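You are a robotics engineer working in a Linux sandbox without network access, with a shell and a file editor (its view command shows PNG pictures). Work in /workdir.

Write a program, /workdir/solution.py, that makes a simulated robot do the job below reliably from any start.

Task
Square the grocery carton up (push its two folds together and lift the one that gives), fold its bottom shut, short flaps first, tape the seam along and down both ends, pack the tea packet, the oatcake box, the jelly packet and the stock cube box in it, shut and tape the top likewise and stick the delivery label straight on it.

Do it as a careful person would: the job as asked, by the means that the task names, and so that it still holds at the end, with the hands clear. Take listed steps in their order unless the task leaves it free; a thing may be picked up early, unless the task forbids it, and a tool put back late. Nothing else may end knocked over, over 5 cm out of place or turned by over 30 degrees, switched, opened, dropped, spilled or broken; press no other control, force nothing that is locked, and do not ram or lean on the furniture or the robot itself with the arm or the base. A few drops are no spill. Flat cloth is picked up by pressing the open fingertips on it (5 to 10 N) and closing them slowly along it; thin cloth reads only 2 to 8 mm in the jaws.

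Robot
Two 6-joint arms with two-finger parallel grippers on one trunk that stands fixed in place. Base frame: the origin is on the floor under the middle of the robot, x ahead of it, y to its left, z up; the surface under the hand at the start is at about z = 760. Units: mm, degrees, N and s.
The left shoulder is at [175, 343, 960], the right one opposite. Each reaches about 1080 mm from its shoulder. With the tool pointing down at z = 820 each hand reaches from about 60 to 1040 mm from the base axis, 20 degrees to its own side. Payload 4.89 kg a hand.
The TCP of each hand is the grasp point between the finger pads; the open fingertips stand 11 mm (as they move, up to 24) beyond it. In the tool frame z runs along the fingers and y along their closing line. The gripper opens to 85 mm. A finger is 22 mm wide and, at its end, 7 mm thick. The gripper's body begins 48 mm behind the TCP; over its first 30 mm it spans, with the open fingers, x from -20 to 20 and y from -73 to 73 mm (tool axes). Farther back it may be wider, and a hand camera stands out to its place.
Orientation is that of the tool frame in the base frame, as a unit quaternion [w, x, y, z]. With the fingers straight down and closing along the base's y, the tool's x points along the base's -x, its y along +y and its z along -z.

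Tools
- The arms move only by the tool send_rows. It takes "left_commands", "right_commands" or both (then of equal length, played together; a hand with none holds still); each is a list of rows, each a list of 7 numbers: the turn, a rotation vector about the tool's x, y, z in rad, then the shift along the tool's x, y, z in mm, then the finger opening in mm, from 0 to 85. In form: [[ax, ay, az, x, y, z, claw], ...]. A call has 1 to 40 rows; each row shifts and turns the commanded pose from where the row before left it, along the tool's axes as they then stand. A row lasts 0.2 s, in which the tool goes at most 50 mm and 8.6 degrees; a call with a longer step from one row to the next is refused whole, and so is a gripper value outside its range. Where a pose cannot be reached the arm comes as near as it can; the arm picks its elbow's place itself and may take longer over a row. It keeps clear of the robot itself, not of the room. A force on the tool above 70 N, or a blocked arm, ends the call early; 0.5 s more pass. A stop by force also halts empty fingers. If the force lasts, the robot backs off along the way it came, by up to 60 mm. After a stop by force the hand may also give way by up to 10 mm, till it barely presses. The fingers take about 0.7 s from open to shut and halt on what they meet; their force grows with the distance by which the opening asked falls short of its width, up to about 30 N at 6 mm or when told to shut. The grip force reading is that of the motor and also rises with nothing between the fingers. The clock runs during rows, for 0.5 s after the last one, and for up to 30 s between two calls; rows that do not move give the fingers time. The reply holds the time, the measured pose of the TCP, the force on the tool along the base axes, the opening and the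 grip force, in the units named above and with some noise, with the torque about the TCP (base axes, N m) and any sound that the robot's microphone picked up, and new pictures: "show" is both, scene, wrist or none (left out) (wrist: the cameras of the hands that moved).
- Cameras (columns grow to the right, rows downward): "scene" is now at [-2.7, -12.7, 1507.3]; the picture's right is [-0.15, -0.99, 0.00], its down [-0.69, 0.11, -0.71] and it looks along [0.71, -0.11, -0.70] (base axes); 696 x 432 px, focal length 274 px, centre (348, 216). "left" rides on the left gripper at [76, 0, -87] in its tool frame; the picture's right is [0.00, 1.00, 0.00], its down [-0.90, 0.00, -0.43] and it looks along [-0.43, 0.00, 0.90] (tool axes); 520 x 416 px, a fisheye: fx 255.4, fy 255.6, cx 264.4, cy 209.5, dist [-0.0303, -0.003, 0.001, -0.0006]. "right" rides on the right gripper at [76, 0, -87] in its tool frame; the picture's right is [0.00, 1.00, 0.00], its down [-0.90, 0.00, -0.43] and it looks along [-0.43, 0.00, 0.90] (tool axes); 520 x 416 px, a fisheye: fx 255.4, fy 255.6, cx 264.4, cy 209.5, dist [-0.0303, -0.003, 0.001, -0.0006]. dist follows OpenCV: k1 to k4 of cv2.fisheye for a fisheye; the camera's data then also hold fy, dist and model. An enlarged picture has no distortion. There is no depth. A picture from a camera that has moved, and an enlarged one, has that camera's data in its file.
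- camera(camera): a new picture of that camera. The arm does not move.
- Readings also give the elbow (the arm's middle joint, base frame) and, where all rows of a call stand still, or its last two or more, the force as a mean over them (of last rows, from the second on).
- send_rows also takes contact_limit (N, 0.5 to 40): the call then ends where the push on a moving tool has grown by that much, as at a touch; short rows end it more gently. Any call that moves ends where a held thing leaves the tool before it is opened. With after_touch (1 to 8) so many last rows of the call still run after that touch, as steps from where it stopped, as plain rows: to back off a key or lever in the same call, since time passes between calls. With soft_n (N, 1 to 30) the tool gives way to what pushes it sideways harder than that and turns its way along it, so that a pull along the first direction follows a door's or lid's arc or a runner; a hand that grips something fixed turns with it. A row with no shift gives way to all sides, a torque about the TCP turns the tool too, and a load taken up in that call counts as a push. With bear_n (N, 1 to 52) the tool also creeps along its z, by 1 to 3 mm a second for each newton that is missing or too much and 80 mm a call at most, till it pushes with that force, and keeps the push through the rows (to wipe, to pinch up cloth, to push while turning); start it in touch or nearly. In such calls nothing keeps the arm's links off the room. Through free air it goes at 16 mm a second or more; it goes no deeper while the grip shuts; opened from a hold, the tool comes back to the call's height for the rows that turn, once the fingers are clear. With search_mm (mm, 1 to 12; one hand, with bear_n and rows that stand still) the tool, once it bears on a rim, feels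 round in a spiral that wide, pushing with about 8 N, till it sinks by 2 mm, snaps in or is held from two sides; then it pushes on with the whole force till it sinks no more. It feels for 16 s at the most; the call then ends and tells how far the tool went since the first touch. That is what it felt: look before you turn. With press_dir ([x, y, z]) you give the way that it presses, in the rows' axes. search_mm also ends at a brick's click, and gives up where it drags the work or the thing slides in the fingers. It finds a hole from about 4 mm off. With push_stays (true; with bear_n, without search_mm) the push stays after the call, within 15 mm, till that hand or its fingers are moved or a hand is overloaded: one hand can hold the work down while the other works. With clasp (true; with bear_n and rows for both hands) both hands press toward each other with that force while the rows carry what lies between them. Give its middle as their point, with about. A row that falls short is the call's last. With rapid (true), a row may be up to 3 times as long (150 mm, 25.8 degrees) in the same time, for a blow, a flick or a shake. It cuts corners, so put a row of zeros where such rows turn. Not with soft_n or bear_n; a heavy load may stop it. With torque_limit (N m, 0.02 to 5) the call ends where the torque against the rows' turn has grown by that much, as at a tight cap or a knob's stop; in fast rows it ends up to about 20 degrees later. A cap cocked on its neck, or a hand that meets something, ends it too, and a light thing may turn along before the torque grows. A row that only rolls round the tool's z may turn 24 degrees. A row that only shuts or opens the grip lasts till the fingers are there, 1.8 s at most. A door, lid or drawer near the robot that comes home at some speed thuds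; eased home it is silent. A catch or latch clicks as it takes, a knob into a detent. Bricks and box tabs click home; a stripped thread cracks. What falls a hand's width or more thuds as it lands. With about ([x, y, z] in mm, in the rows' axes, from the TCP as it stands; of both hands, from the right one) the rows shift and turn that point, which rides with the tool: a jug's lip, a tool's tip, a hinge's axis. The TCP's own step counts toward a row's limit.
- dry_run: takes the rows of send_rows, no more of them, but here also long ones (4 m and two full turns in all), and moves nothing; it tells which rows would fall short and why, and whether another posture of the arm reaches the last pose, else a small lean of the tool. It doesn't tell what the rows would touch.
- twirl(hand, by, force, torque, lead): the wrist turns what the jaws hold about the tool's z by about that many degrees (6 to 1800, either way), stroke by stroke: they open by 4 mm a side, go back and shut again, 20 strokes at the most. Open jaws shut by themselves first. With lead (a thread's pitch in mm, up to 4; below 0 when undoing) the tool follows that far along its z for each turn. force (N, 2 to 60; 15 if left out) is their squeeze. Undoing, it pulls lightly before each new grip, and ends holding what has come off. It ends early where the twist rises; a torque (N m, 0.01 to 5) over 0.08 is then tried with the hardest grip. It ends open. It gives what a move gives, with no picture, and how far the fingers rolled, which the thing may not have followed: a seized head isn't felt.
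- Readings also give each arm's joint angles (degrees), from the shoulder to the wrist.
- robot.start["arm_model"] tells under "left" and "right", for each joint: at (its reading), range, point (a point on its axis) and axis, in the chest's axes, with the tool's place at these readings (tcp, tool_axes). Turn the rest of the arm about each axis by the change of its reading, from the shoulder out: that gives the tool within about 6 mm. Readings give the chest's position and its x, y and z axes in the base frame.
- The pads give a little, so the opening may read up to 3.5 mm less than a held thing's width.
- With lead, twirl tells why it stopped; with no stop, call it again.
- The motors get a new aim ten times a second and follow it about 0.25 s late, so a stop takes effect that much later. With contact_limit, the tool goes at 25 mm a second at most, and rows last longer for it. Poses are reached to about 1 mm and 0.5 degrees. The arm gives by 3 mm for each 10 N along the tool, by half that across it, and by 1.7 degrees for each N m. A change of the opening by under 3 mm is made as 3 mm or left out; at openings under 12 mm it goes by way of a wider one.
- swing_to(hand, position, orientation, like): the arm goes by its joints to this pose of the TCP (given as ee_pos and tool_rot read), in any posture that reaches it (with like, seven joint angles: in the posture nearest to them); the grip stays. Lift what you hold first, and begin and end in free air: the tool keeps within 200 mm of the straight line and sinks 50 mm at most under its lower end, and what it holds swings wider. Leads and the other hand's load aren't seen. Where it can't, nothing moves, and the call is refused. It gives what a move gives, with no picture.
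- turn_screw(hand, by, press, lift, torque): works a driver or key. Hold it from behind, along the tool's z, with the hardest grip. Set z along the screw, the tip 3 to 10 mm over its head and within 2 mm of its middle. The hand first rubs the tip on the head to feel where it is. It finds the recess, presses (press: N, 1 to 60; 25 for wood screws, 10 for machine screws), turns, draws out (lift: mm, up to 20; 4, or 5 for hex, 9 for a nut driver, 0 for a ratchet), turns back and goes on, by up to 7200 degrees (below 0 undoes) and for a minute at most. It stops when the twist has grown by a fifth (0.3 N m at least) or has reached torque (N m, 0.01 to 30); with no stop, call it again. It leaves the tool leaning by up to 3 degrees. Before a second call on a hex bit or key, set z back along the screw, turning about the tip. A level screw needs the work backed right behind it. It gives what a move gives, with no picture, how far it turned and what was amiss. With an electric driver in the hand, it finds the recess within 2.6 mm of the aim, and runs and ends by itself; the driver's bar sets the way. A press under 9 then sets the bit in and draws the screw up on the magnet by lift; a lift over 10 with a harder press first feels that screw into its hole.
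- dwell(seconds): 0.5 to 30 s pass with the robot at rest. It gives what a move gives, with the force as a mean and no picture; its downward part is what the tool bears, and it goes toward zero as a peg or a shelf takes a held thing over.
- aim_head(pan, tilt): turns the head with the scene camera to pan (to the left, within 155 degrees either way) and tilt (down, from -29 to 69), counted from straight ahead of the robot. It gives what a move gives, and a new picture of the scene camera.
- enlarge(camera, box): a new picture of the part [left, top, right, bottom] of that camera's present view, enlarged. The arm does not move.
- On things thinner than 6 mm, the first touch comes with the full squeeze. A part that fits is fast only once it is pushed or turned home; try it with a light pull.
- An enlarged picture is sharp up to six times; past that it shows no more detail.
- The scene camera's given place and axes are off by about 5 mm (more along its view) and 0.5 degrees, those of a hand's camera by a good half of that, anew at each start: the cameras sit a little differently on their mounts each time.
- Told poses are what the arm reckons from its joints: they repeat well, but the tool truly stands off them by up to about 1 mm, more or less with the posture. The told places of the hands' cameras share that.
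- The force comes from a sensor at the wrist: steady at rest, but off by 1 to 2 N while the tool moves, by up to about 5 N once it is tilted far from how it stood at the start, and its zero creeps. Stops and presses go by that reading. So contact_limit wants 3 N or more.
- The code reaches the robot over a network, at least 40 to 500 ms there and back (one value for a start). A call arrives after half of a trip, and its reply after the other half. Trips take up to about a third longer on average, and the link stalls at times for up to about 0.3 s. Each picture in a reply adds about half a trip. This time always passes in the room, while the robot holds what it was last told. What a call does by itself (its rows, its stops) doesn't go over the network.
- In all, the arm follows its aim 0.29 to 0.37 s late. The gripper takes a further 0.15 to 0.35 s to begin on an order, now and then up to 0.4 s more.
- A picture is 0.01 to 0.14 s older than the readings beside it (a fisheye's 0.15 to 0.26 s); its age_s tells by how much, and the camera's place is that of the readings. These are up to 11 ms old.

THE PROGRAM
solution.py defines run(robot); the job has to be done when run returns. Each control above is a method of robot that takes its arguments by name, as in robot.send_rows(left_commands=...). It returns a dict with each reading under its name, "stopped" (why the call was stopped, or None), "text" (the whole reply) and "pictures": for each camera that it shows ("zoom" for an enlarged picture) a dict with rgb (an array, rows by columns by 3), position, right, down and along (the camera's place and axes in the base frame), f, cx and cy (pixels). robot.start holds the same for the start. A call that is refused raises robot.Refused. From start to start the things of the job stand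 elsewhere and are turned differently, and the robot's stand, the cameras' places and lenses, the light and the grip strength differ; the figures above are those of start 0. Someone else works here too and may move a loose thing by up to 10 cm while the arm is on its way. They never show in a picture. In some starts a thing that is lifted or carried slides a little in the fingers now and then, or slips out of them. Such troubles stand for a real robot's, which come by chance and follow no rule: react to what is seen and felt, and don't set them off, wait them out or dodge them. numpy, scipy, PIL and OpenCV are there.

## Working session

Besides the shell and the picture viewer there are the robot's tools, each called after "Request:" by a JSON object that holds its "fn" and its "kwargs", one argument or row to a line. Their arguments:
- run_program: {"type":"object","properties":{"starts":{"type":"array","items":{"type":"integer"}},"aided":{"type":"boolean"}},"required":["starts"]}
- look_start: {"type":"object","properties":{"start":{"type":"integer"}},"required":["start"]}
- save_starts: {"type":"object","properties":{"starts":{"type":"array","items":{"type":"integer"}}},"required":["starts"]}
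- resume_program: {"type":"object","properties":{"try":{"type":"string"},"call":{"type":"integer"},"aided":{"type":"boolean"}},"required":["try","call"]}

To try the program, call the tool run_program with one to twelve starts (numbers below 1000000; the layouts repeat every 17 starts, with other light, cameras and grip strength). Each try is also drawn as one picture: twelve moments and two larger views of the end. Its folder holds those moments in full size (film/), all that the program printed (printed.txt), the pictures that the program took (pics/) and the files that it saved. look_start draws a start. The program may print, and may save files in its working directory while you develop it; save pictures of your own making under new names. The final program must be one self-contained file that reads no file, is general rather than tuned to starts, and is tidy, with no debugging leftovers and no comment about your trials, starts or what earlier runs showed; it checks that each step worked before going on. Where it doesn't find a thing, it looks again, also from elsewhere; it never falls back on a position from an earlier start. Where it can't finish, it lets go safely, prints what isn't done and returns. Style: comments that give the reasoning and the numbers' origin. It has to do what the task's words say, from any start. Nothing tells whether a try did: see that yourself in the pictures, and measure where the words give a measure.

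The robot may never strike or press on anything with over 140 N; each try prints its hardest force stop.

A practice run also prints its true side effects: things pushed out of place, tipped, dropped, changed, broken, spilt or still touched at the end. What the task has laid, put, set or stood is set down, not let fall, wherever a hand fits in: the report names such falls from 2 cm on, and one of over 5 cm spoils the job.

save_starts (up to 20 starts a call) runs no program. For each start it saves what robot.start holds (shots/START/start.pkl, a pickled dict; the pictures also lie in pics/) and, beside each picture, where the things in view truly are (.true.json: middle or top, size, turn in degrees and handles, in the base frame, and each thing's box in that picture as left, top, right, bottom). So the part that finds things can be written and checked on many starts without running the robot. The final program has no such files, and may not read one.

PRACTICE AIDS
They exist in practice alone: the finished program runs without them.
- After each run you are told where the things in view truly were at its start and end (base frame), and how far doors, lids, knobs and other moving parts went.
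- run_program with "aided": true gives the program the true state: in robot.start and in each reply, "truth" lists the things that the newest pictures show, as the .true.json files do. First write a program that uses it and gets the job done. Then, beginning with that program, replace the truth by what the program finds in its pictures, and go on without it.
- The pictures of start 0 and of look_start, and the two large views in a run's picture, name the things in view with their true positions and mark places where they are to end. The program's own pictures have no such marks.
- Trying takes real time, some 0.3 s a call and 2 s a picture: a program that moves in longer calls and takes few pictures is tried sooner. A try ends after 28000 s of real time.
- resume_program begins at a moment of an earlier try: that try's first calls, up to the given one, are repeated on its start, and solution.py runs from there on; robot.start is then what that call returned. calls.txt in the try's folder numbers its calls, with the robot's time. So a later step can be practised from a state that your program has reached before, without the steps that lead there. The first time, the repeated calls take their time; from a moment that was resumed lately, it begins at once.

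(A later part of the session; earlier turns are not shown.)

View /workdir/pics/m0.png

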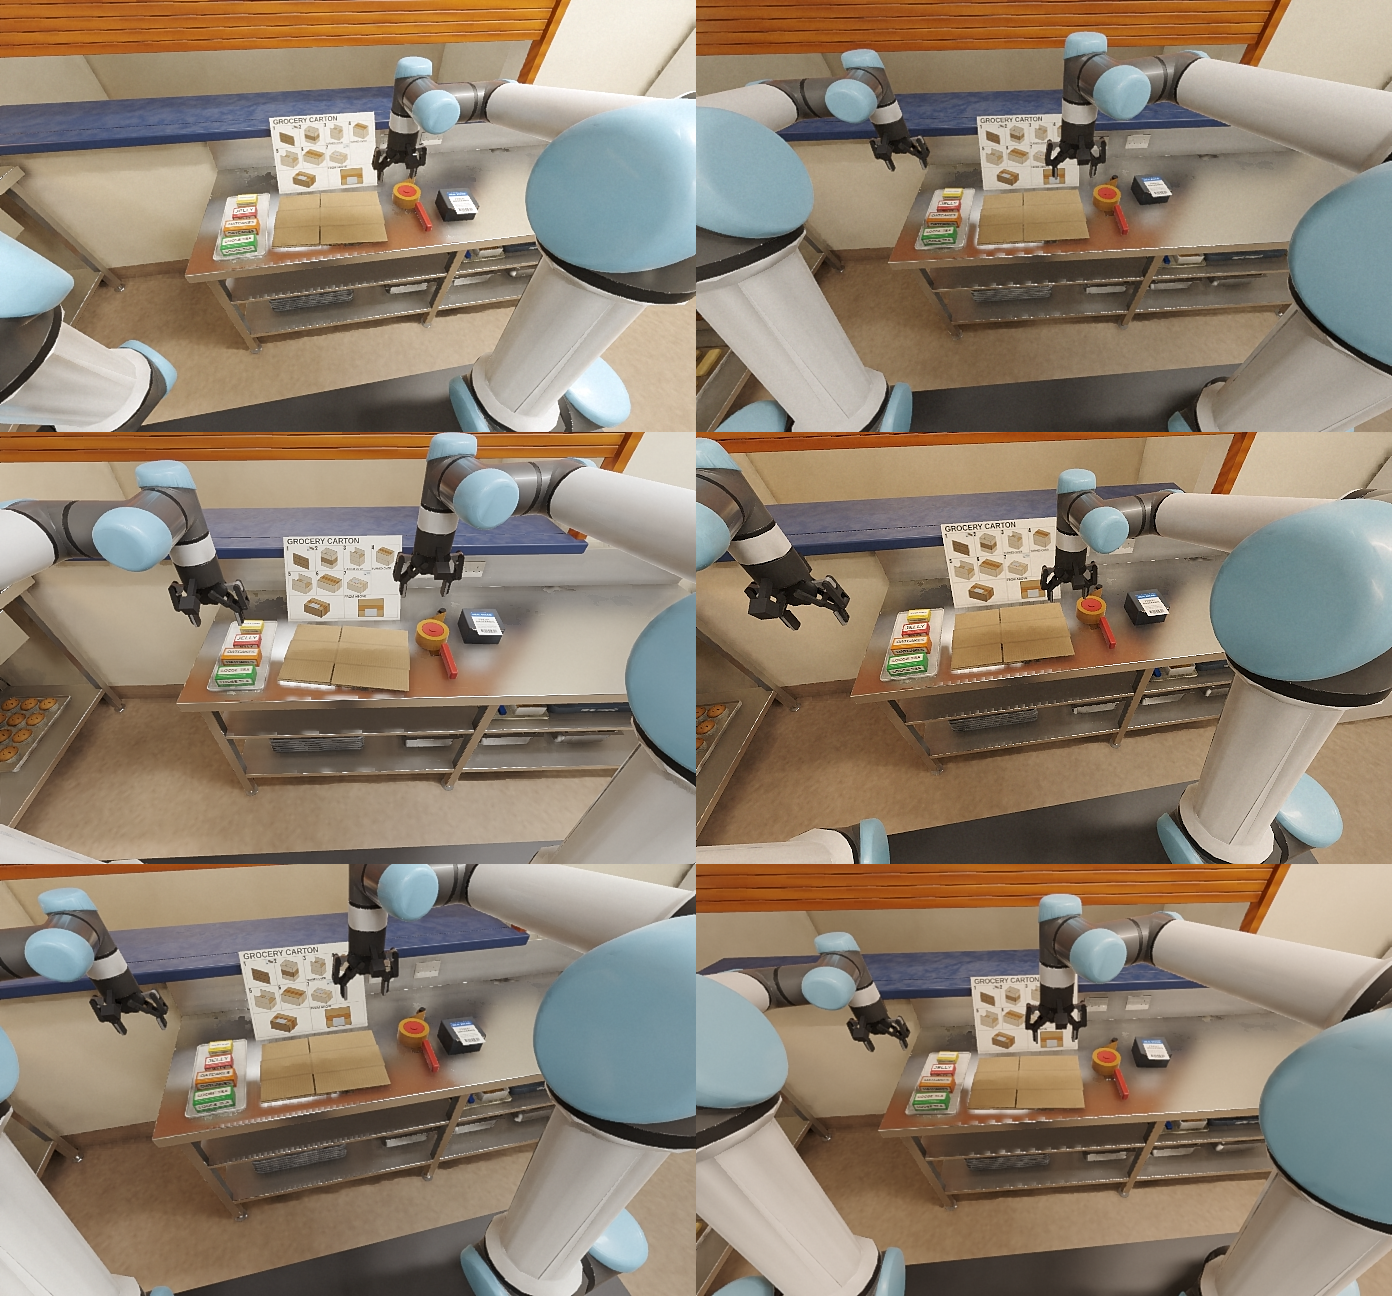

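View /workdir/pics/m1.png

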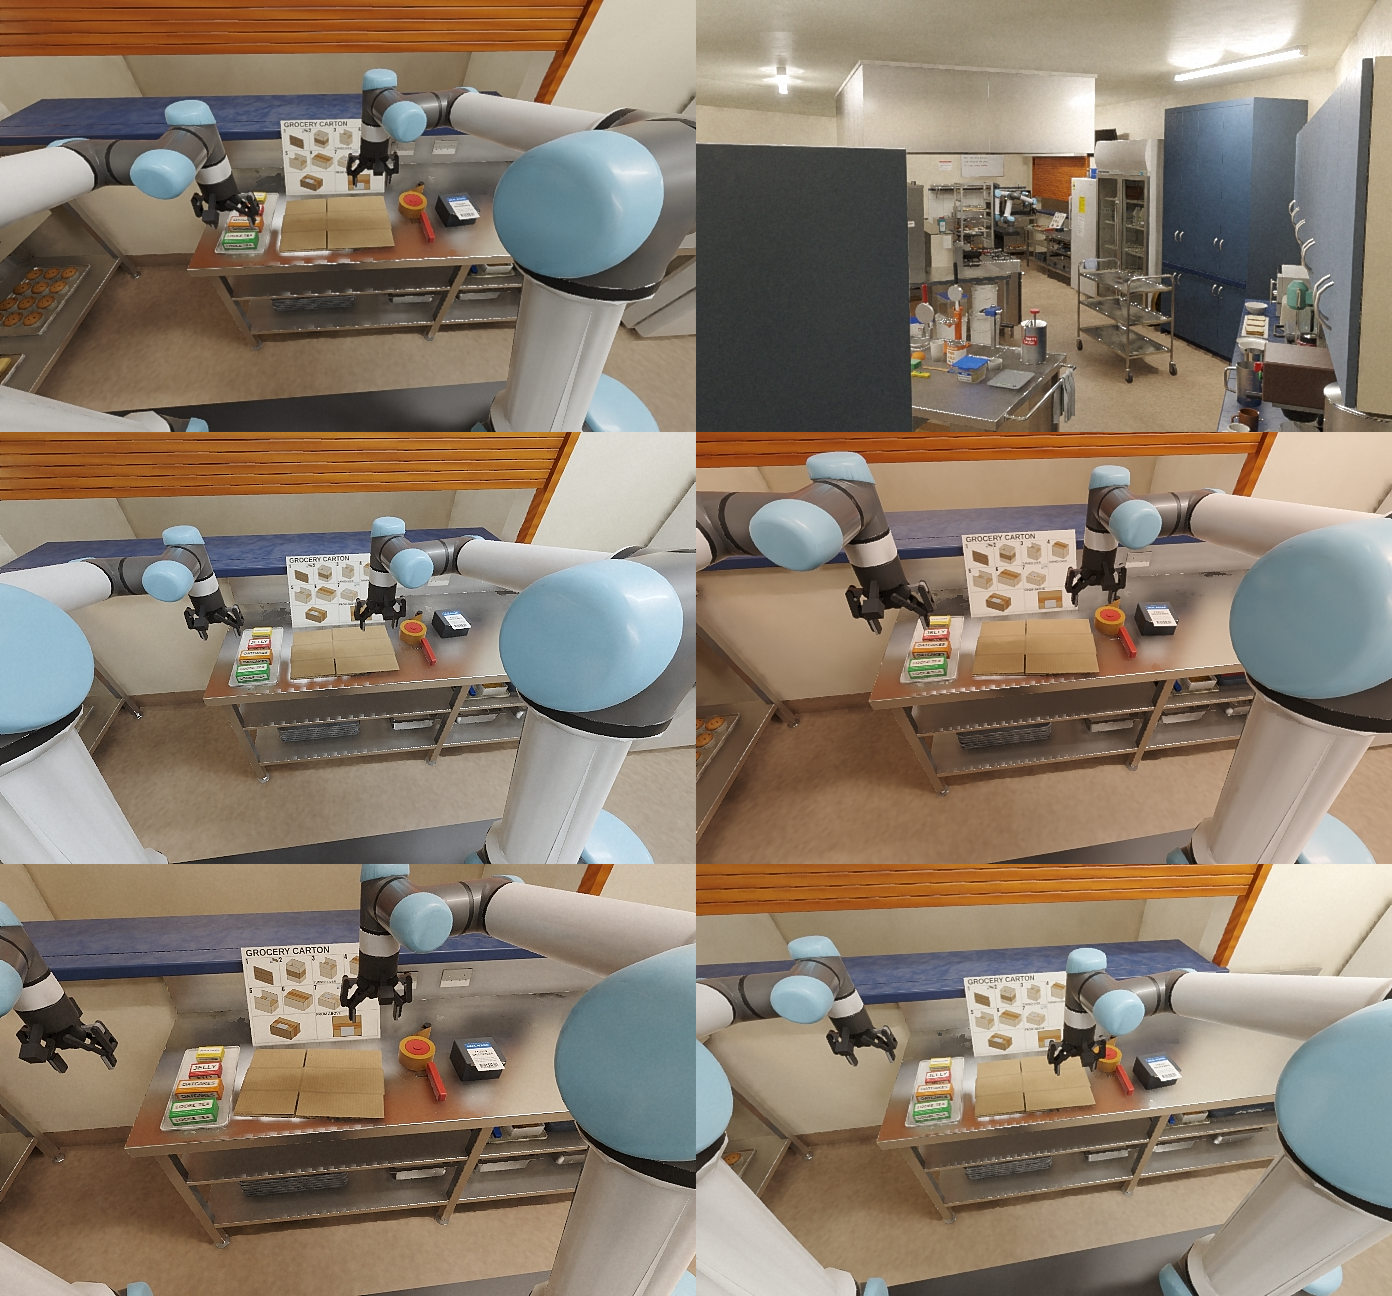

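Request:
{"fn": "look_start", "kwargs": {
  "start": 7
}}

```text
t: 0.0
left_ee_pos: [561.7, 223.5, 1095.8]
left_tool_rot: [0.0, 0.001, 1.0, 0.0]
left_ft_force: [0.0, 0.0, 0.0]
left_moment: [0.0, 0.0, 0.0]
left_width: 85.3
left_grip_force: 0.0
left_joint angles: [7.0, 4.4, 0.0, 92.3, 96.7, 90.0, 6.9]
left_elbow: [91.9, 408.9, 1383.9]
right_ee_pos: [584.2, -157.3, 1005.7]
right_tool_rot: [0.0, -0.001, 1.0, 0.0]
right_ft_force: [0.0, 0.0, 0.0]
right_moment: [0.0, 0.0, 0.0]
right_width: 85.3
right_grip_force: 0.1
right_joint angles: [13.4, 13.5, 0.0, 95.2, 108.7, 90.0, 13.3]
right_elbow: [155.1, -389.9, 1372.9]
chest position: [-0.0, -0.1, 959.8]
chest axes: [[1.0, 0.0, 0.0], [0.0, 1.0, 0.0], [0.0, 0.0, 1.0]]
pictures: runs/002_start7/pics/000_scene.png, runs/002_start7/pics/000_right.png, runs/002_start7/pics/000_left.png
```

```bash
mkdir -p /workdir/dev /workdir/notes; cd /workdir; cat > dev/base0.py <<'EOF'
import math, time, json, pickle
import numpy as np
import cv2
from scipy.spatial.transform import Rotation as Rot, Slerp
from PIL import Image

def unit(v):
    v = np.asarray(v, float); return v / np.linalg.norm(v)
def quat_to_R(q):
    return Rot.from_quat([q[1], q[2], q[3], q[0]]).as_matrix()
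def R_to_quat(R):
    x, y, z, w = Rot.from_matrix(R).as_quat(); return [float(w), float(x), float(y), float(z)]
def frame(z, y=None, x=None):
    z = unit(z)
    if y is not None:
        y = np.asarray(y, float); y = unit(y - z * (y @ z)); x = np.cross(y, z)
    else:
        x = np.asarray(x, float); x = unit(x - z * (x @ z)); y = np.cross(z, x)
    return np.column_stack([x, y, z])
def rot(axis, deg):
    return Rot.from_rotvec(unit(axis) * math.radians(deg)).as_matrix()
DOWN = frame([0, 0, -1], y=[0, 1, 0])

class Bot:
    def __init__(s, robot):
        s.r = robot; s.last = robot.start
        s.cmd = {h: s.pose(h) for h in ('left', 'right')}
        s.claw = {h: min(85, s.last[h + '_width']) for h in ('left', 'right')}
    def pose(s, h):
        return np.array(s.last[h + '_ee_pos'], float), quat_to_R(s.last[h + '_tool_rot'])
    def rows(s, h, wps, v=45, w=8):
        p, R = s.cmd[h]; out = []; claw = s.claw[h]
        for wp in wps:
            p1, R1 = np.asarray(wp[0], float), wp[1]
            if len(wp) > 2: claw = wp[2]
            rv = Rot.from_matrix(R.T @ R1).as_rotvec()
            n = max(1, math.ceil(np.linalg.norm(p1 - p) / v), math.ceil(np.degrees(np.linalg.norm(rv)) / w))
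            dp = (p1 - p) / n; dR = Rot.from_rotvec(rv / n).as_matrix()
            for i in range(n):
                out.append([*map(float, rv / n), *map(float, R.T @ dp), float(claw)])
                R = R @ dR
            p, R = p1, R1
        return out, (p, R), claw
    def go(s, left=None, right=None, v=45, w=8, **kw):
        rr = {}
        for h, wps in (('left', left), ('right', right)):
            if wps: rr[h], s.cmd[h], s.claw[h] = s.rows(h, wps, v, w)
        n = max(len(x) for x in rr.values())
        for h in rr: rr[h] += [[0, 0, 0, 0, 0, 0, s.claw[h]]] * (n - len(rr[h]))
        for i in range(0, n, 40):
            s.last = s.r.send_rows(**{h + '_commands': x[i:i + 40] for h, x in rr.items()}, **kw)
            if s.last['stopped']:
                print('STOP', s.last['stopped'])
                for h in rr: s.cmd[h] = s.pose(h)
                break
        for h in rr:
            e = np.linalg.norm(s.pose(h)[0] - s.cmd[h][0])
            print(h, np.round(s.pose(h)[0], 1), 'err %.1f' % e, 'F', s.last[h + '_ft_force'], 'w', s.last[h + '_width'], 'q', s.last[h + '_joint angles'])
        return s.last
    def pic(s, cam):
        return s.r.camera(camera=cam)['pictures'][cam]
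def cam_pose(pos, look, down_hint):
    """tool pose that puts the hand camera at pos looking along look"""
    a = unit(look); d = np.asarray(down_hint, float); d = unit(d - a * (d @ a)); r = np.cross(d, a)
    C = np.column_stack([r, d, a])
    Ct = np.column_stack([[0, 1, 0], [-0.903, 0, -0.4295], [-0.4295, 0, 0.903]])
    R = Rot.from_matrix(C @ Ct.T).as_matrix()
    return np.asarray(pos, float) - R @ np.array([76, 0, -87.]), R
EOF
cat dev/base0.py > solution.py; cat >> solution.py <<'EOF'
def run(robot):
    b = Bot(robot)
    print(json.dumps(robot.start.get('truth'), indent=0)[:200])
    print([m for m in dir(robot) if not m.startswith('_')])
    b.go(right=[([640, -420, 1000], DOWN)])
    r = robot.enlarge(camera='scene', box=[262, 105, 385, 200]); print(r['text'])
    r = robot.enlarge(camera='scene', box=[380, 165, 490, 240])
    b.go(right=[([760, -400, 960], DOWN)])
    r = robot.camera(camera='right'); print(r['text'])
    r = robot.enlarge(camera='right', box=[160, 40, 370, 260])
    b.go(right=[([700, -559, 960], DOWN)])
    r = robot.camera(camera='right')
    r = robot.enlarge(camera='right', box=[160, 80, 370, 260])
    b.go(right=[([700, -100, 1000], DOWN)])
    r = robot.camera(camera='right')
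    R = rot([0,1,0], -45) @ DOWN
    b.go(right=[([780, -90, 900], R)])
    r = robot.camera(camera='right'); print(r['text'])
    r = robot.enlarge(camera='right', box=[100, 100, 420, 416])
    for t in r.get('truth', []): print(t)
EOF
```

```text
(no output)
```

Request:
{"fn": "run_program", "kwargs": {
  "starts": [0],
  "aided": true
}}

```text
start 0: the program ran to its end; ended at 12 s after 14 calls; force stops 0; side effects: none; picture: runs/003_start0/film.png
truly, at the start (base frame, mm): tea packet middle [640.0, 247.0, 784.0], turned -88.0 degrees; grocery carton inside top [706.0, 19.0, 848.0], turned -96.0 degrees; oatcake box middle [719.0, 247.0, 784.0], turned -92.0 degrees; jelly packet middle [798.0, 246.0, 778.0], turned -89.0 degrees; stock cube box middle [877.0, 245.0, 777.0], turned -93.0 degrees; delivery label middle [674.0, -557.0, 835.0], turned -94.0 degrees; grocery carton right bottom flap middle [641.0, -180.0, 765.0], turned to -0.0 degrees (shut 90.0, open 0.0); grocery carton back bottom flap middle [640.0, -145.0, 772.0], turned to 0.0 degrees (shut 90.0, open 0.0); grocery carton back wall middle [734.0, -154.0, 772.0], turned to 178.0 degrees (shut 90.0, open 0.0); red tape gun middle [758.0, -397.0, 789.0], turned -1.0 degrees; grocery carton back top flap middle [827.0, -163.0, 772.0], turned to 0.0 degrees (shut 90.0, open 0.0); label feeder middle [700.0, -559.0, 797.0], turned -94.0 degrees; grocery carton front bottom flap middle [657.0, 24.0, 762.0], turned to 0.0 degrees (shut 90.0, open 0.0); grocery carton left bottom flap middle [664.0, 59.0, 769.0], turned to 0.0 degrees (shut 90.0, open 0.0); grocery carton left wall middle [754.0, 50.0, 769.0], turned to 2.0 degrees (shut 90.0, open 0.0)
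truly, at the end (base frame, mm): grocery carton middle [750.0, 15.0, 762.0], turned -96.0 degrees; tea packet middle [640.0, 247.0, 784.0], turned -88.0 degrees; grocery carton inside top [706.0, 19.0, 848.0], turned -96.0 degrees; oatcake box middle [719.0, 247.0, 784.0], turned -92.0 degrees; jelly packet middle [798.0, 246.0, 778.0], turned -89.0 degrees; stock cube box middle [877.0, 245.0, 777.0], turned -93.0 degrees; grocery carton back wall middle [734.0, -154.0, 772.0], turned to 178.0 degrees (shut 90.0, open 0.0); grocery carton back top flap middle [827.0, -163.0, 772.0], turned to 0.0 degrees (shut 90.0, open 0.0); grocery carton front top flap middle [844.0, 6.0, 762.0], turned to 0.0 degrees (shut 90.0, open 0.0); grocery carton left wall middle [754.0, 50.0, 769.0], turned to 2.0 degrees (shut 90.0, open 0.0); grocery carton left top flap middle [843.0, 41.0, 769.0], turned to 0.0 degrees (shut 90.0, open 0.0); grocery carton back bottom flap middle [640.0, -145.0, 772.0], turned to 0.0 degrees (shut 90.0, open 0.0); grocery carton right bottom flap middle [641.0, -180.0, 765.0], turned to -0.0 degrees (shut 90.0, open 0.0); grocery carton front bottom flap middle [657.0, 24.0, 762.0], turned to 0.0 degrees (shut 90.0, open 0.0); grocery box leaflet middle [1011.0, -90.0, 893.0], turned -91.0 degrees; grocery carton left bottom flap middle [664.0, 59.0, 769.0], turned to 0.0 degrees (shut 90.0, open 0.0)
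truly, parts that move: grocery carton right bottom flap turns from 90 (shut) to 0 (open) degrees: -0 at the start, -0 to -0 on the way, -0 at the end; grocery carton back bottom flap turns from 90 (shut) to 0 (open) degrees: 0 at the start, 0 to 0 on the way, 0 at the end; grocery carton back wall turns from 90 (shut) to 0 (open) degrees: 178 at the start, 178 to 178 on the way, 178 at the end; grocery carton back top flap turns from 90 (shut) to 0 (open) degrees: 0 at the start, 0 to 0 on the way, 0 at the end; grocery carton front bottom flap turns from 90 (shut) to 0 (open) degrees: 0 at the start, 0 to 0 on the way, 0 at the end; grocery carton left bottom flap turns from 90 (shut) to 0 (open) degrees: 0 at the start, 0 to 0 on the way, 0 at the end; grocery carton left wall turns from 90 (shut) to 0 (open) degrees: 2 at the start, 2 to 2 on the way, 2 at the end; grocery carton right top flap turns from 90 (shut) to 0 (open) degrees: -0 at the start, -0 to -0 on the way, -0 at the end
, 848.0], 'size': [228.0, 158.0], 'yaw': -96.0}
{'name': 'oatcake box', 'centre': [719.0, 247.0, 784.0], 'size': [115.0, 50.0, 40.0], 'yaw': -92.0, 'tilt': 0, 'foot_top_z': [764.0, 804.0]}
{'name': 'jelly packet', 'centre': [798.0, 246.0, 778.0], 'size': [85.0, 54.0, 28.0], 'yaw': -89.0, 'tilt': 0, 'foot_top_z': [764.0, 792.0]}
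{'name': 'stock cube box', 'centre': [877.0, 245.0, 777.0], 'size': [75.0, 48.0, 26.0], 'yaw': -93.0, 'tilt': 0, 'foot_top_z': [764.0, 790.0]}
{'name': 'delivery label', 'centre': [674.0, -557.0, 835.0], 'size': [76.0, 114.0, 0.0], 'yaw': -94.0, 'tilt': 0, 'foot_top_z': [834.0, 836.0]}
{'name': 'grocery carton back wall', 'centre': [734.0, -154.0, 772.0], 'moves': 'turns', 'axis': [-1.0, 0.1, 0.0], 'pivot': [722.0, -274.0, 770.0], 'now': 178.0, 'shut_open': [90.0, 0.0]}
{'name': 'grocery carton back top flap', 'centre': [827.0, -163.0, 772.0], 'handles': [[862.0, -167.0, 772.0]], 'moves': 'turns', 'axis': [0.1, 1.0, 0.0], 'pivot': [784.0, -159.0, 772.0], 'now': 0.0, 'shut_open': [90.0, 0.0]}
{'name': 'grocery carton front top flap', 'centre': [844.0, 6.0, 762.0], 'handles': [[878.0, 2.0, 762.0]], 'moves': 'turns', 'axis': [-0.1, -1.0, 0.0], 'pivot': [801.0, 10.0, 762.0], 'now': 0.0, 'shut_open': [90.0, 0.0]}
{'name': 'grocery carton left wall', 'centre': [754.0, 50.0, 769.0], 'moves': 'turns', 'axis': [-1.0, 0.1, 0.0], 'pivot': [746.0, -35.0, 770.0], 'now': 2.0, 'shut_open': [90.0, 0.0]}
{'name': 'grocery carton left top flap', 'centre': [843.0, 41.0, 769.0], 'handles': [[878.0, 38.0, 769.0]], 'moves': 'turns', 'axis': [0.1, 0.99, -0.03], 'pivot': [800.0, 45.0, 769.0], 'now': 0.0, 'shut_open': [90.0, 0.0]}
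{'name': 'grocery carton back bottom flap', 'centre': [640.0, -145.0, 772.0], 'handles': [[602.0, -180.0, 772.0]], 'moves': 'turns', 'axis': [-0.1, -1.0, 0.0], 'pivot': [683.0, -149.0, 772.0], 'now': 0.0, 'shut_open': [90.0, 0.0]}
{'name': 'grocery carton right bottom flap', 'centre': [641.0, -180.0, 765.0], 'handles': [[609.0, -150.0, 764.0]], 'moves': 'turns', 'axis': [0.1, 0.99, -0.03], 'pivot': [684.0, -184.0, 765.0], 'now': -0.0, 'shut_open': [90.0, 0.0]}
{'name': 'grocery carton front bottom flap', 'centre': [657.0, 24.0, 762.0], 'handles': [[626.0, 66.0, 762.0]], 'moves': 'turns', 'axis': [0.1, 1.0, 0.0], 'pivot': [700.0, 20.0, 762.0], 'now': 0.0, 'shut_open': [90.0, 0.0]}
{'name': 'grocery box leaflet', 'centre': [1011.0, -90.0, 893.0], 'size': [420.0, 193.0, 265.0], 'yaw': -91.0, 'tilt': 0, 'foot_top_z': [760.0, 1025.0]}
```

```bash
cd /workdir; ls runs/003_start0 runs/003_start0/pics runs/003_start0/film; head -c 2500 runs/003_start0/printed.txt; cat runs/003_start0/calls.txt | cut -c1-200; for f in runs/003_start0/pics/*zoom*.json; do cat $f; echo; done
```

```text
runs/003_start0:
calls.txt
film
film.png
pics
printed.txt
solution.py

runs/003_start0/film:
00_0s.png
01_0s.png
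02_6s.png
03_6s.png
04_6s.png
05_6s.png
06_12s.png
07_12s.png
08_12s.png
09_12s.png
10_12s.png
11_12s.png

runs/003_start0/pics:
000_left.json
000_left.png
000_right.json
000_right.png
000_scene.json
000_scene.png
002_zoom.json
002_zoom.png
003_zoom.json
003_zoom.png
005_right.json
005_right.png
006_zoom.json
006_zoom.png
009_right.json
009_right.png
010_zoom.json
010_zoom.png
012_right.json
012_right.png
015_right.json
015_right.png
016_zoom.json
016_zoom.png
[
{
"name": "tea packet",
"centre": [
640.0,
247.0,
784.0
],
"size": [
110.0,
52.0,
40.0
],
"yaw": -88.0,
"tilt": 0,
"foot_top_z": [
764.0,
804.0
]
},
{
"name": "grocery carton inside",
"top": [
706.0
['Refused', 'start']
right [ 640.  -420.4 1000.3] err 0.5 F [-0.2, 0.2, 0.8] w 85.1 q [-13.5, 13.0, 0.0, 96.6, 109.5, 89.8, -13.5]
4.55 times; it has an f, cx and cy of its own
right [ 759.6 -401.2  960.8] err 1.5 F [-0.2, -0.2, -0.1] w 85.1 q [-9.5, 30.4, 0.0, 78.0, 108.4, 90.0, -9.5]
taken
right [ 700.4 -558.3  960.3] err 0.9 F [-0.3, -0.4, 0.7] w 85.1 q [-24.0, 24.6, 0.0, 86.9, 111.5, 90.0, -24.0]
right [ 700.3 -100.7 1000. ] err 0.8 F [-0.1, 0.1, 0.5] w 85.1 q [15.7, 31.1, 0.0, 70.9, 102.0, 90.0, 15.7]
right [779.6 -90.6 899.8] err 0.7 F [-1.4, -1.4, 1.2] w 85.1 q [18.9, 40.8, 0.0, 94.5, 178.5, 103.2, 13.5]
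taken
{'name': 'grocery carton', 'centre': [750.0, 15.0, 762.0], 'size': [240.0, 101.0, 4.0], 'yaw': -96.0, 'tilt': 0, 'foot_top_z': [760.0, 763.0]}
{'name': 'tea packet', 'centre': [640.0, 247.0, 784.0], 'size': [110.0, 52.0, 40.0], 'yaw': -88.0, 'tilt': 0, 'foot_top_z': [764.0, 804.0]}
{'name': 'grocery carton inside', 'top': [706.0, 19.0, 848.0], 'size': [228.0, 158.0], 'yaw': -96.0}
{'name': 'oatcake box', 'centre': [719.0, 247.0, 784.0], 'size': [115.0, 50.0, 40.0], 'yaw': -92.0, 'tilt': 0, 'foot_top_z': [764.0, 804.0]}
{'name': 'jelly packet', 'centre': [798.0, 246.0, 778.0], 'size': [85.0, 54.0, 28.0], 'yaw': -89.0, 'tilt': 0, 'foot_top_z': [764.0, 792.0]}
{'name': 'stock cube box', 'centre': [877.0, 245.0, 777.0], 'size': [75.0, 48.0, 26.0], 'yaw': -93.0, 'tilt': 0, 'foot_top_z': [764.0, 790.0]}
{'name': 'delivery label', 'centre': [674.0, -557.0, 835.0], 'size': [76.0, 114.0, 0.0], 'yaw': -94.0, 'tilt': 0, 'foot_top_z': [834.0, 836.0]}
{'name': 'grocery carton back wall', 'centre': [734.0, -154.0, 772.0], 'moves': 'turns', 'axis': [-1.0, 0.1, 0.0], 'pivot': [722.0, -274.0, 770.0], 'now': 178.0, 'shut_open': [90.0, 0.0]}
{'name': 'grocery carton back top flap', 'centre': [827.0, -163.0, 772.0], 'handles': [[862.0, -167.0, 772.0]], 'moves': 'turns', 'axis': [0.1, 1.0, 0.0], 'pivot': [784.0, -159.0, 772.0], 'now': 0.0, 'shut_open': [90.0, 0.0]}
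{'name': 'grocery carton front top flap', 'centre': [844.0, 6.0, 762.0], 'handles': [[878.0, 2.0, 762.0]], 'moves': 'turns', 'axis': [-0.1, -1.0, 0.0], 'pivot': [801.0, 10.0, 762.0], 'now': 0.0, 'shut_open': [90.0, 0.0]}
{'name': 'grocery carton left wall', 'centre': [754.0, 50.0, 769.0], 'moves': 'turns',1 1.4 s send_rows
2 1.5 s enlarge
3 1.6 s enlarge
4 3.7 s send_rows
5 3.7 s camera
6 3.8 s enlarge
7 6.2 s send_rows
8 6.2 s camera
9 6.3 s enlarge
10 10.0 s send_rows
11 10.0 s camera
12 11.9 s send_rows
13 12.0 s camera
14 12.0 s enlarge
{"position": [-2.8, -12.6, 1507.3], "right": [-0.1504, -0.9886, 0.0001], "down": [-0.6923, 0.1053, -0.7138], "along": [0.7057, -0.1074, -0.7003], "f": 1246.4, "cx": 459.4, "cy": 504.8, "age_s": 0.071}
{"position": [-2.5, -13.0, 1507.3], "right": [-0.1505, -0.9886, -0.0002], "down": [-0.6924, 0.1055, -0.7137], "along": [0.7056, -0.1073, -0.7004], "f": 1578.8, "cx": -153.1, "cy": 293.8, "age_s": 0.085}
{"position": [683.9, -401.0, 1047.4], "right": [0.0012, 1.0, 0.001], "down": [0.9031, -0.0014, 0.4293], "along": [0.4293, 0.0003, -0.9031], "f": 479.5, "cx": 258.0, "cy": 417.0, "age_s": 0.175}
{"position": [624.7, -558.4, 1046.9], "right": [0.0007, 1.0, 0.0008], "down": [0.9033, -0.001, 0.4292], "along": [0.4292, 0.0004, -0.9033], "f": 530.1, "cx": 258.1, "cy": 363.4, "age_s": 0.177}
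{"position": [665.9, -91.2, 906.4], "right": [0.0005, 1.0, -0.0002], "down": [0.3349, 0.0, 0.9423], "along": [0.9423, -0.0005, -0.3349], "f": 236.3, "cx": 271.6, "cy": 155.2, "age_s": 0.201}
```

View /workdir/runs/003_start0/pics/002_zoom.png

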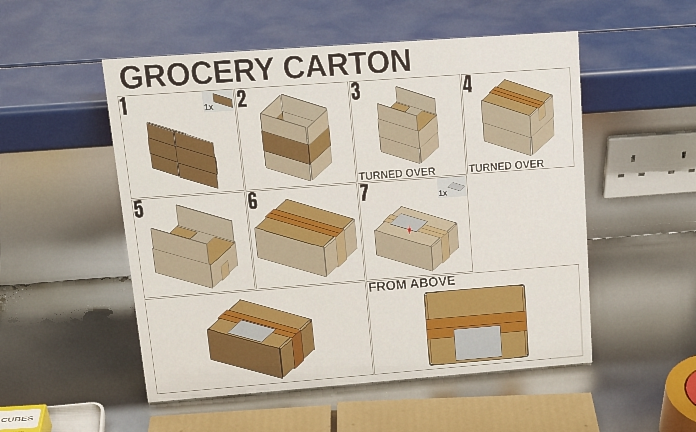

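View /workdir/runs/003_start0/pics/006_zoom.png

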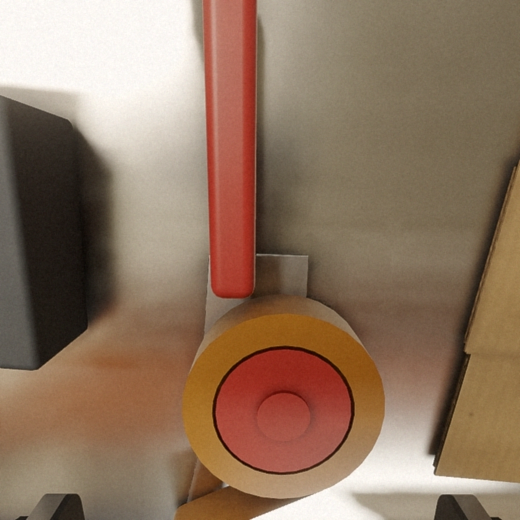

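View /workdir/runs/003_start0/pics/010_zoom.png

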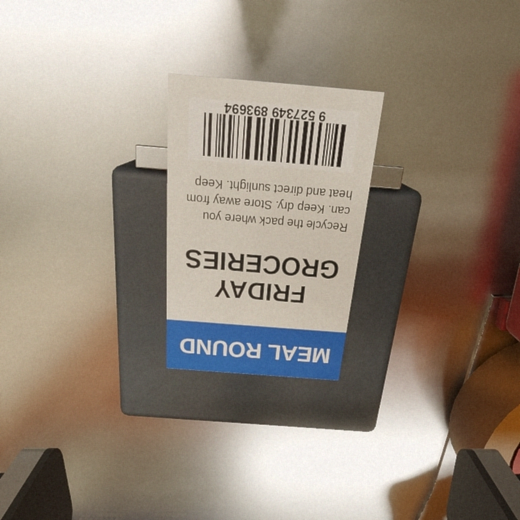

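View /workdir/runs/003_start0/pics/015_right.png

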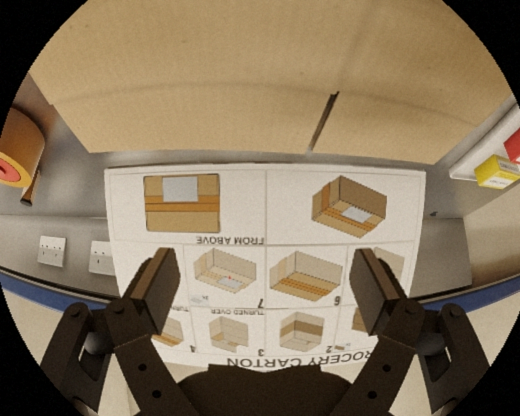

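View /workdir/runs/003_start0/film.png

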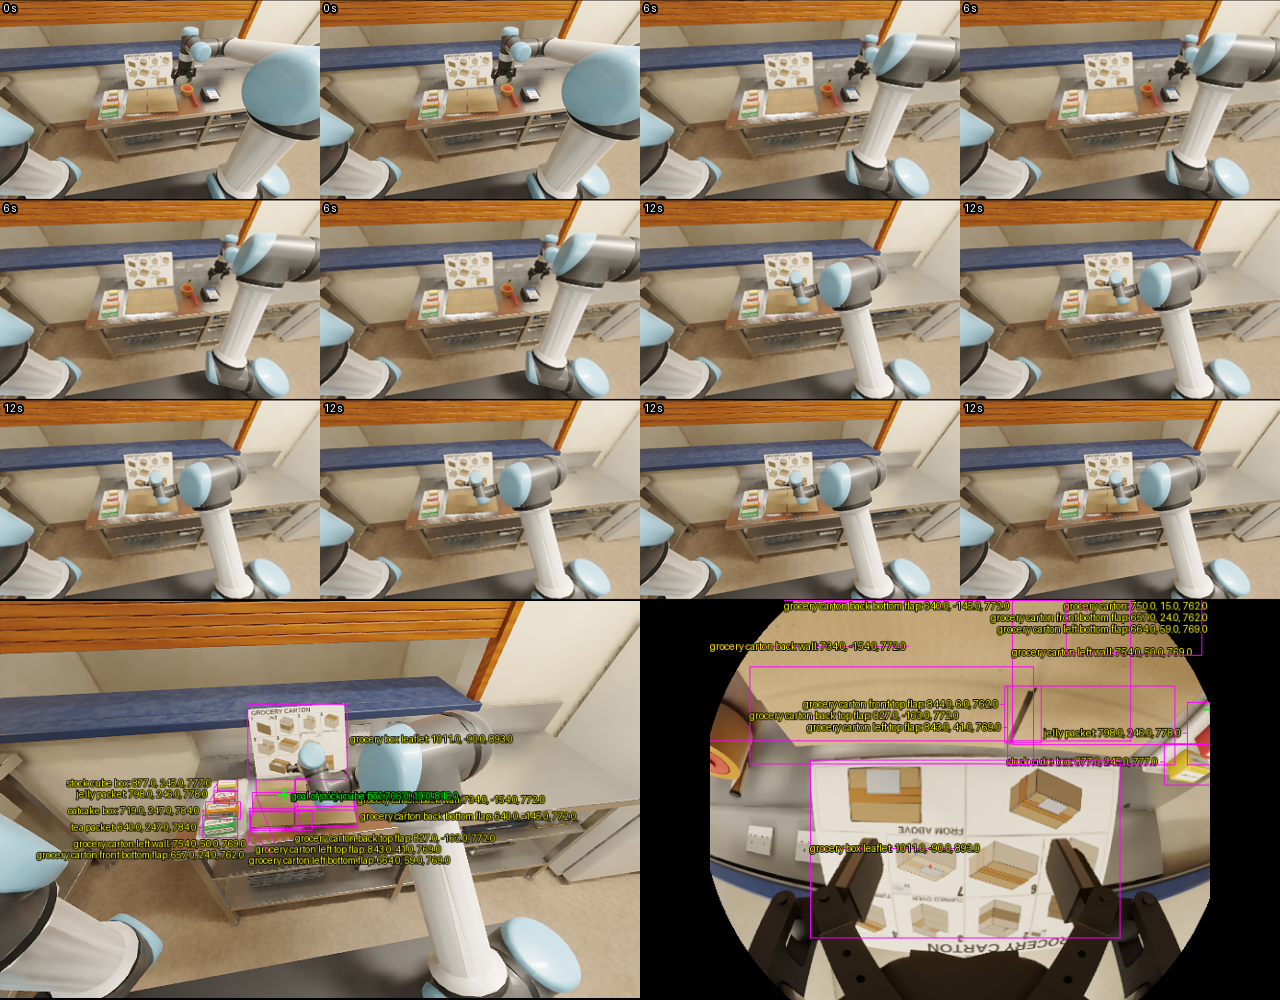

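```bash
cd /workdir; cat dev/base0.py > solution.py; cat >> solution.py <<'EOF'
def zoom_at(b, cam, P, half):
    p = b.pic(cam)
    d = np.asarray(P, float) - p['position']
    v = np.array([d @ p['right'], d @ p['down'], d @ p['along']])
    th = math.atan2(math.hypot(v[0], v[1]), v[2]); r = p['f'] * th * (1 - 0.03 * th * th)
    u = p['cx'] + r * v[0] / math.hypot(v[0], v[1]); w = p['cy'] + r * v[1] / math.hypot(v[0], v[1])
    return b.r.enlarge(camera=cam, box=[int(max(0,u - half)), int(max(0,w - half)), int(min(520,u + half)), int(min(416,w + half))])
def run(robot):
    b = Bot(robot)
    b.go(right=[([640, -420, 1050], DOWN)])
    # straight above the head of the gun
    p, R = cam_pose([850, -400, 1010], [0, 0, -1], [1, 0, 0]); b.go(right=[(p, R)])
    zoom_at(b, 'right', [840, -400, 790], 90)
    zoom_at(b, 'right', [880, -420, 790], 45)
    p, R = cam_pose([740, -400, 1060], [0, 0, -1], [1, 0, 0]); b.go(right=[(p, R)])
    zoom_at(b, 'right', [740, -400, 790], 140)
    # from the right
    T = np.array([840, -410, 790.])
    pos = np.array([840, -580, 930.])
    p, R = cam_pose(pos, T - pos, [0, -1, -1]); b.go(right=[(p + [0, 0, 100], R), (p, R)])
    zoom_at(b, 'right', T, 90)
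    b.go(right=[(p + [0, 0, 100], R)])
    T = np.array([700, -410, 790.])
    pos = np.array([700, -600, 960.])
    p, R = cam_pose(pos, T - pos, [0, -1, -1]); b.go(right=[(p + [0, 0, 50], R), (p, R)])
    zoom_at(b, 'right', T, 110)
    b.go(right=[([700, -420, 1050], DOWN)])
    # from the left, with the left hand
    b.go(right=[([600, -620, 1050], DOWN)])
    T = np.array([820, -410, 790.])
    pos = np.array([820, -220, 900.])
    p, R = cam_pose(pos, T - pos, [0, 1, -1]); b.go(right=[([700, -300, 1050], R), (p + [0, 0, 80], R), (p, R)])
    zoom_at(b, 'right', T, 110)
    zoom_at(b, 'right', [690,-410,790], 80)
    robot.enlarge(camera='scene', box=[300, 140, 380, 195])
EOF
```

```text
(no output)
```

Request:
{"fn": "run_program", "kwargs": {
  "starts": [0]
}}

```text
start 0: the program ran to its end; ended at 25 s after 24 calls; force stops 0; side effects: none; picture: runs/004_start0/film.png
truly, at the start (base frame, mm): tea packet middle [640.0, 247.0, 784.0], turned -88.0 degrees; grocery carton inside top [706.0, 19.0, 848.0], turned -96.0 degrees; oatcake box middle [719.0, 247.0, 784.0], turned -92.0 degrees; jelly packet middle [798.0, 246.0, 778.0], turned -89.0 degrees; stock cube box middle [877.0, 245.0, 777.0], turned -93.0 degrees; delivery label middle [674.0, -557.0, 835.0], turned -94.0 degrees; grocery carton right bottom flap middle [641.0, -180.0, 765.0], turned to -0.0 degrees (shut 90.0, open 0.0); grocery carton back bottom flap middle [640.0, -145.0, 772.0], turned to 0.0 degrees (shut 90.0, open 0.0); grocery carton back wall middle [734.0, -154.0, 772.0], turned to 178.0 degrees (shut 90.0, open 0.0); red tape gun middle [758.0, -397.0, 789.0], turned -1.0 degrees; grocery carton back top flap middle [827.0, -163.0, 772.0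], turned to 0.0 degrees (shut 90.0, open 0.0); label feeder middle [700.0, -559.0, 797.0], turned -94.0 degrees; grocery carton front bottom flap middle [657.0, 24.0, 762.0], turned to 0.0 degrees (shut 90.0, open 0.0); grocery carton left bottom flap middle [664.0, 59.0, 769.0], turned to 0.0 degrees (shut 90.0, open 0.0); grocery carton left wall middle [754.0, 50.0, 769.0], turned to 2.0 degrees (shut 90.0, open 0.0)
truly, at the end (base frame, mm): tea packet middle [640.0, 247.0, 784.0], turned -88.0 degrees; grocery carton inside top [706.0, 19.0, 848.0], turned -96.0 degrees; oatcake box middle [719.0, 247.0, 784.0], turned -92.0 degrees; jelly packet middle [798.0, 246.0, 778.0], turned -89.0 degrees; stock cube box middle [877.0, 245.0, 777.0], turned -93.0 degrees; delivery label middle [674.0, -557.0, 835.0], turned -94.0 degrees; red tape gun middle [758.0, -397.0, 789.0], turned -1.0 degrees; grocery carton back top flap middle [827.0, -163.0, 772.0], turned to 0.0 degrees (shut 90.0, open 0.0); grocery carton back wall middle [734.0, -154.0, 772.0], turned to 178.0 degrees (shut 90.0, open 0.0); grocery carton right bottom flap middle [641.0, -180.0, 765.0], turned to -0.0 degrees (shut 90.0, open 0.0); grocery carton back bottom flap middle [640.0, -145.0, 772.0], turned to 0.0 degrees (shut 90.0, open 0.0); label feeder middle [700.0, -559.0, 797.0], turned -94.0 degrees; grocery box leaflet middle [1011.0, -90.0, 893.0], turned -91.0 degrees; grocery carton left top flap middle [843.0, 41.0, 769.0], turned to 0.0 degrees (shut 90.0, open 0.0); grocery carton left wall middle [754.0, 50.0, 769.0], turned to 2.0 degrees (shut 90.0, open 0.0); grocery carton front bottom flap middle [657.0, 24.0, 762.0], turned to 0.0 degrees (shut 90.0, open 0.0)
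truly, parts that move: grocery carton right bottom flap turns from 90 (shut) to 0 (open) degrees: -0 at the start, -0 to -0 on the way, -0 at the end; grocery carton back bottom flap turns from 90 (shut) to 0 (open) degrees: 0 at the start, 0 to 0 on the way, 0 at the end; grocery carton back wall turns from 90 (shut) to 0 (open) degrees: 178 at the start, 178 to 178 on the way, 178 at the end; grocery carton back top flap turns from 90 (shut) to 0 (open) degrees: 0 at the start, 0 to 0 on the way, 0 at the end; grocery carton front bottom flap turns from 90 (shut) to 0 (open) degrees: 0 at the start, 0 to 0 on the way, 0 at the end; grocery carton left bottom flap turns from 90 (shut) to 0 (open) degrees: 0 at the start, 0 to 0 on the way, 0 at the end; grocery carton left wall turns from 90 (shut) to 0 (open) degrees: 2 at the start, 2 to 2 on the way, 2 at the end; grocery carton right top flap turns from 90 (shut) to 0 (open) degrees: -0 at the start, -0 to -0 on the way, -0 at the end
right [ 640.2 -420.9 1049.9] err 0.9 F [0.1, 0.0, 0.6] w 85.1 q [-13.5, 11.2, 0.0, 91.3, 102.4, 89.8, -13.6]
right [ 856.9 -402.1  912.8] err 28.2 F [0.4, 0.3, -0.8] w 85.1 q [-7.5, 72.5, 0.0, 4.8, 54.9, 93.0, -6.9]
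right [ 745.2 -401.2  957.7] err 27.6 F [0.4, 0.2, -0.9] w 85.1 q [-8.5, 42.5, 0.0, 55.4, 75.4, 93.4, -7.8]
right [ 818.6 -516.6  848.6] err 25.4 F [-1.1, 0.0, 2.0] w 85.1 q [-33.0, 69.1, 0.0, 37.7, 42.0, 35.1, 18.3]
right [ 813.3 -516.4  947.6] err 29.5 F [-1.2, 0.3, 1.9] w 85.1 q [-33.2, 63.0, 0.0, 35.1, 33.4, 35.3, 18.4]
right [ 677.  -540.2  868.8] err 23.9 F [-0.8, -0.3, 1.8] w 85.1 q [-40.8, 49.3, 0.0, 73.0, 56.8, 42.6, 15.4]
right [ 667.8 -421.8 1056.4] err 32.9 F [-0.2, -0.9, 0.0] w 85.1 q [-13.1, 13.2, 0.0, 88.5, 104.4, 89.5, -13.4]
right [ 568.5 -622.2 1051.2] err 31.6 F [0.1, -0.4, 0.2] w 85.1 q [-36.6, 5.3, 0.0, 98.5, 105.9, 88.4, -36.8]
right [ 798.3 -303.4  828.5] err 24.6 F [0.9, -0.2, -5.9] w 85.1 q [16.5, 75.2, 0.0, 33.5, 33.9, 163.2, -11.9]
```

```bash
cd /workdir; ls runs/004_start0/pics/*zoom.png; cat > dev/mont.py <<'EOF'
import sys
from PIL import Image, ImageDraw
out=sys.argv[1]; cols=int(sys.argv[2]); fs=sys.argv[3:]
ims=[Image.open(f).convert('RGB') for f in fs]
w=max(i.width for i in ims); h=max(i.height for i in ims)
rows=(len(ims)+cols-1)//cols
m=Image.new('RGB',(w*cols,h*rows))
for k,i in enumerate(ims):
    ImageDraw.Draw(i).text((3,3),fs[k].split('/')[-1],fill=(255,255,0))
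    m.paste(i,((k%cols)*w,(k//cols)*h))
if m.width>1600: m=m.resize((1600,int(m.height*1600/m.width)),Image.LANCZOS)
m.save(out)
EOF
python3 dev/mont.py pics/a.png 3 $(ls runs/004_start0/pics/*zoom.png | head -7)
```

```text
runs/004_start0/pics/004_zoom.png
runs/004_start0/pics/006_zoom.png
runs/004_start0/pics/010_zoom.png
runs/004_start0/pics/013_zoom.png
runs/004_start0/pics/018_zoom.png
runs/004_start0/pics/025_zoom.png
runs/004_start0/pics/027_zoom.png
runs/004_start0/pics/028_zoom.png
```

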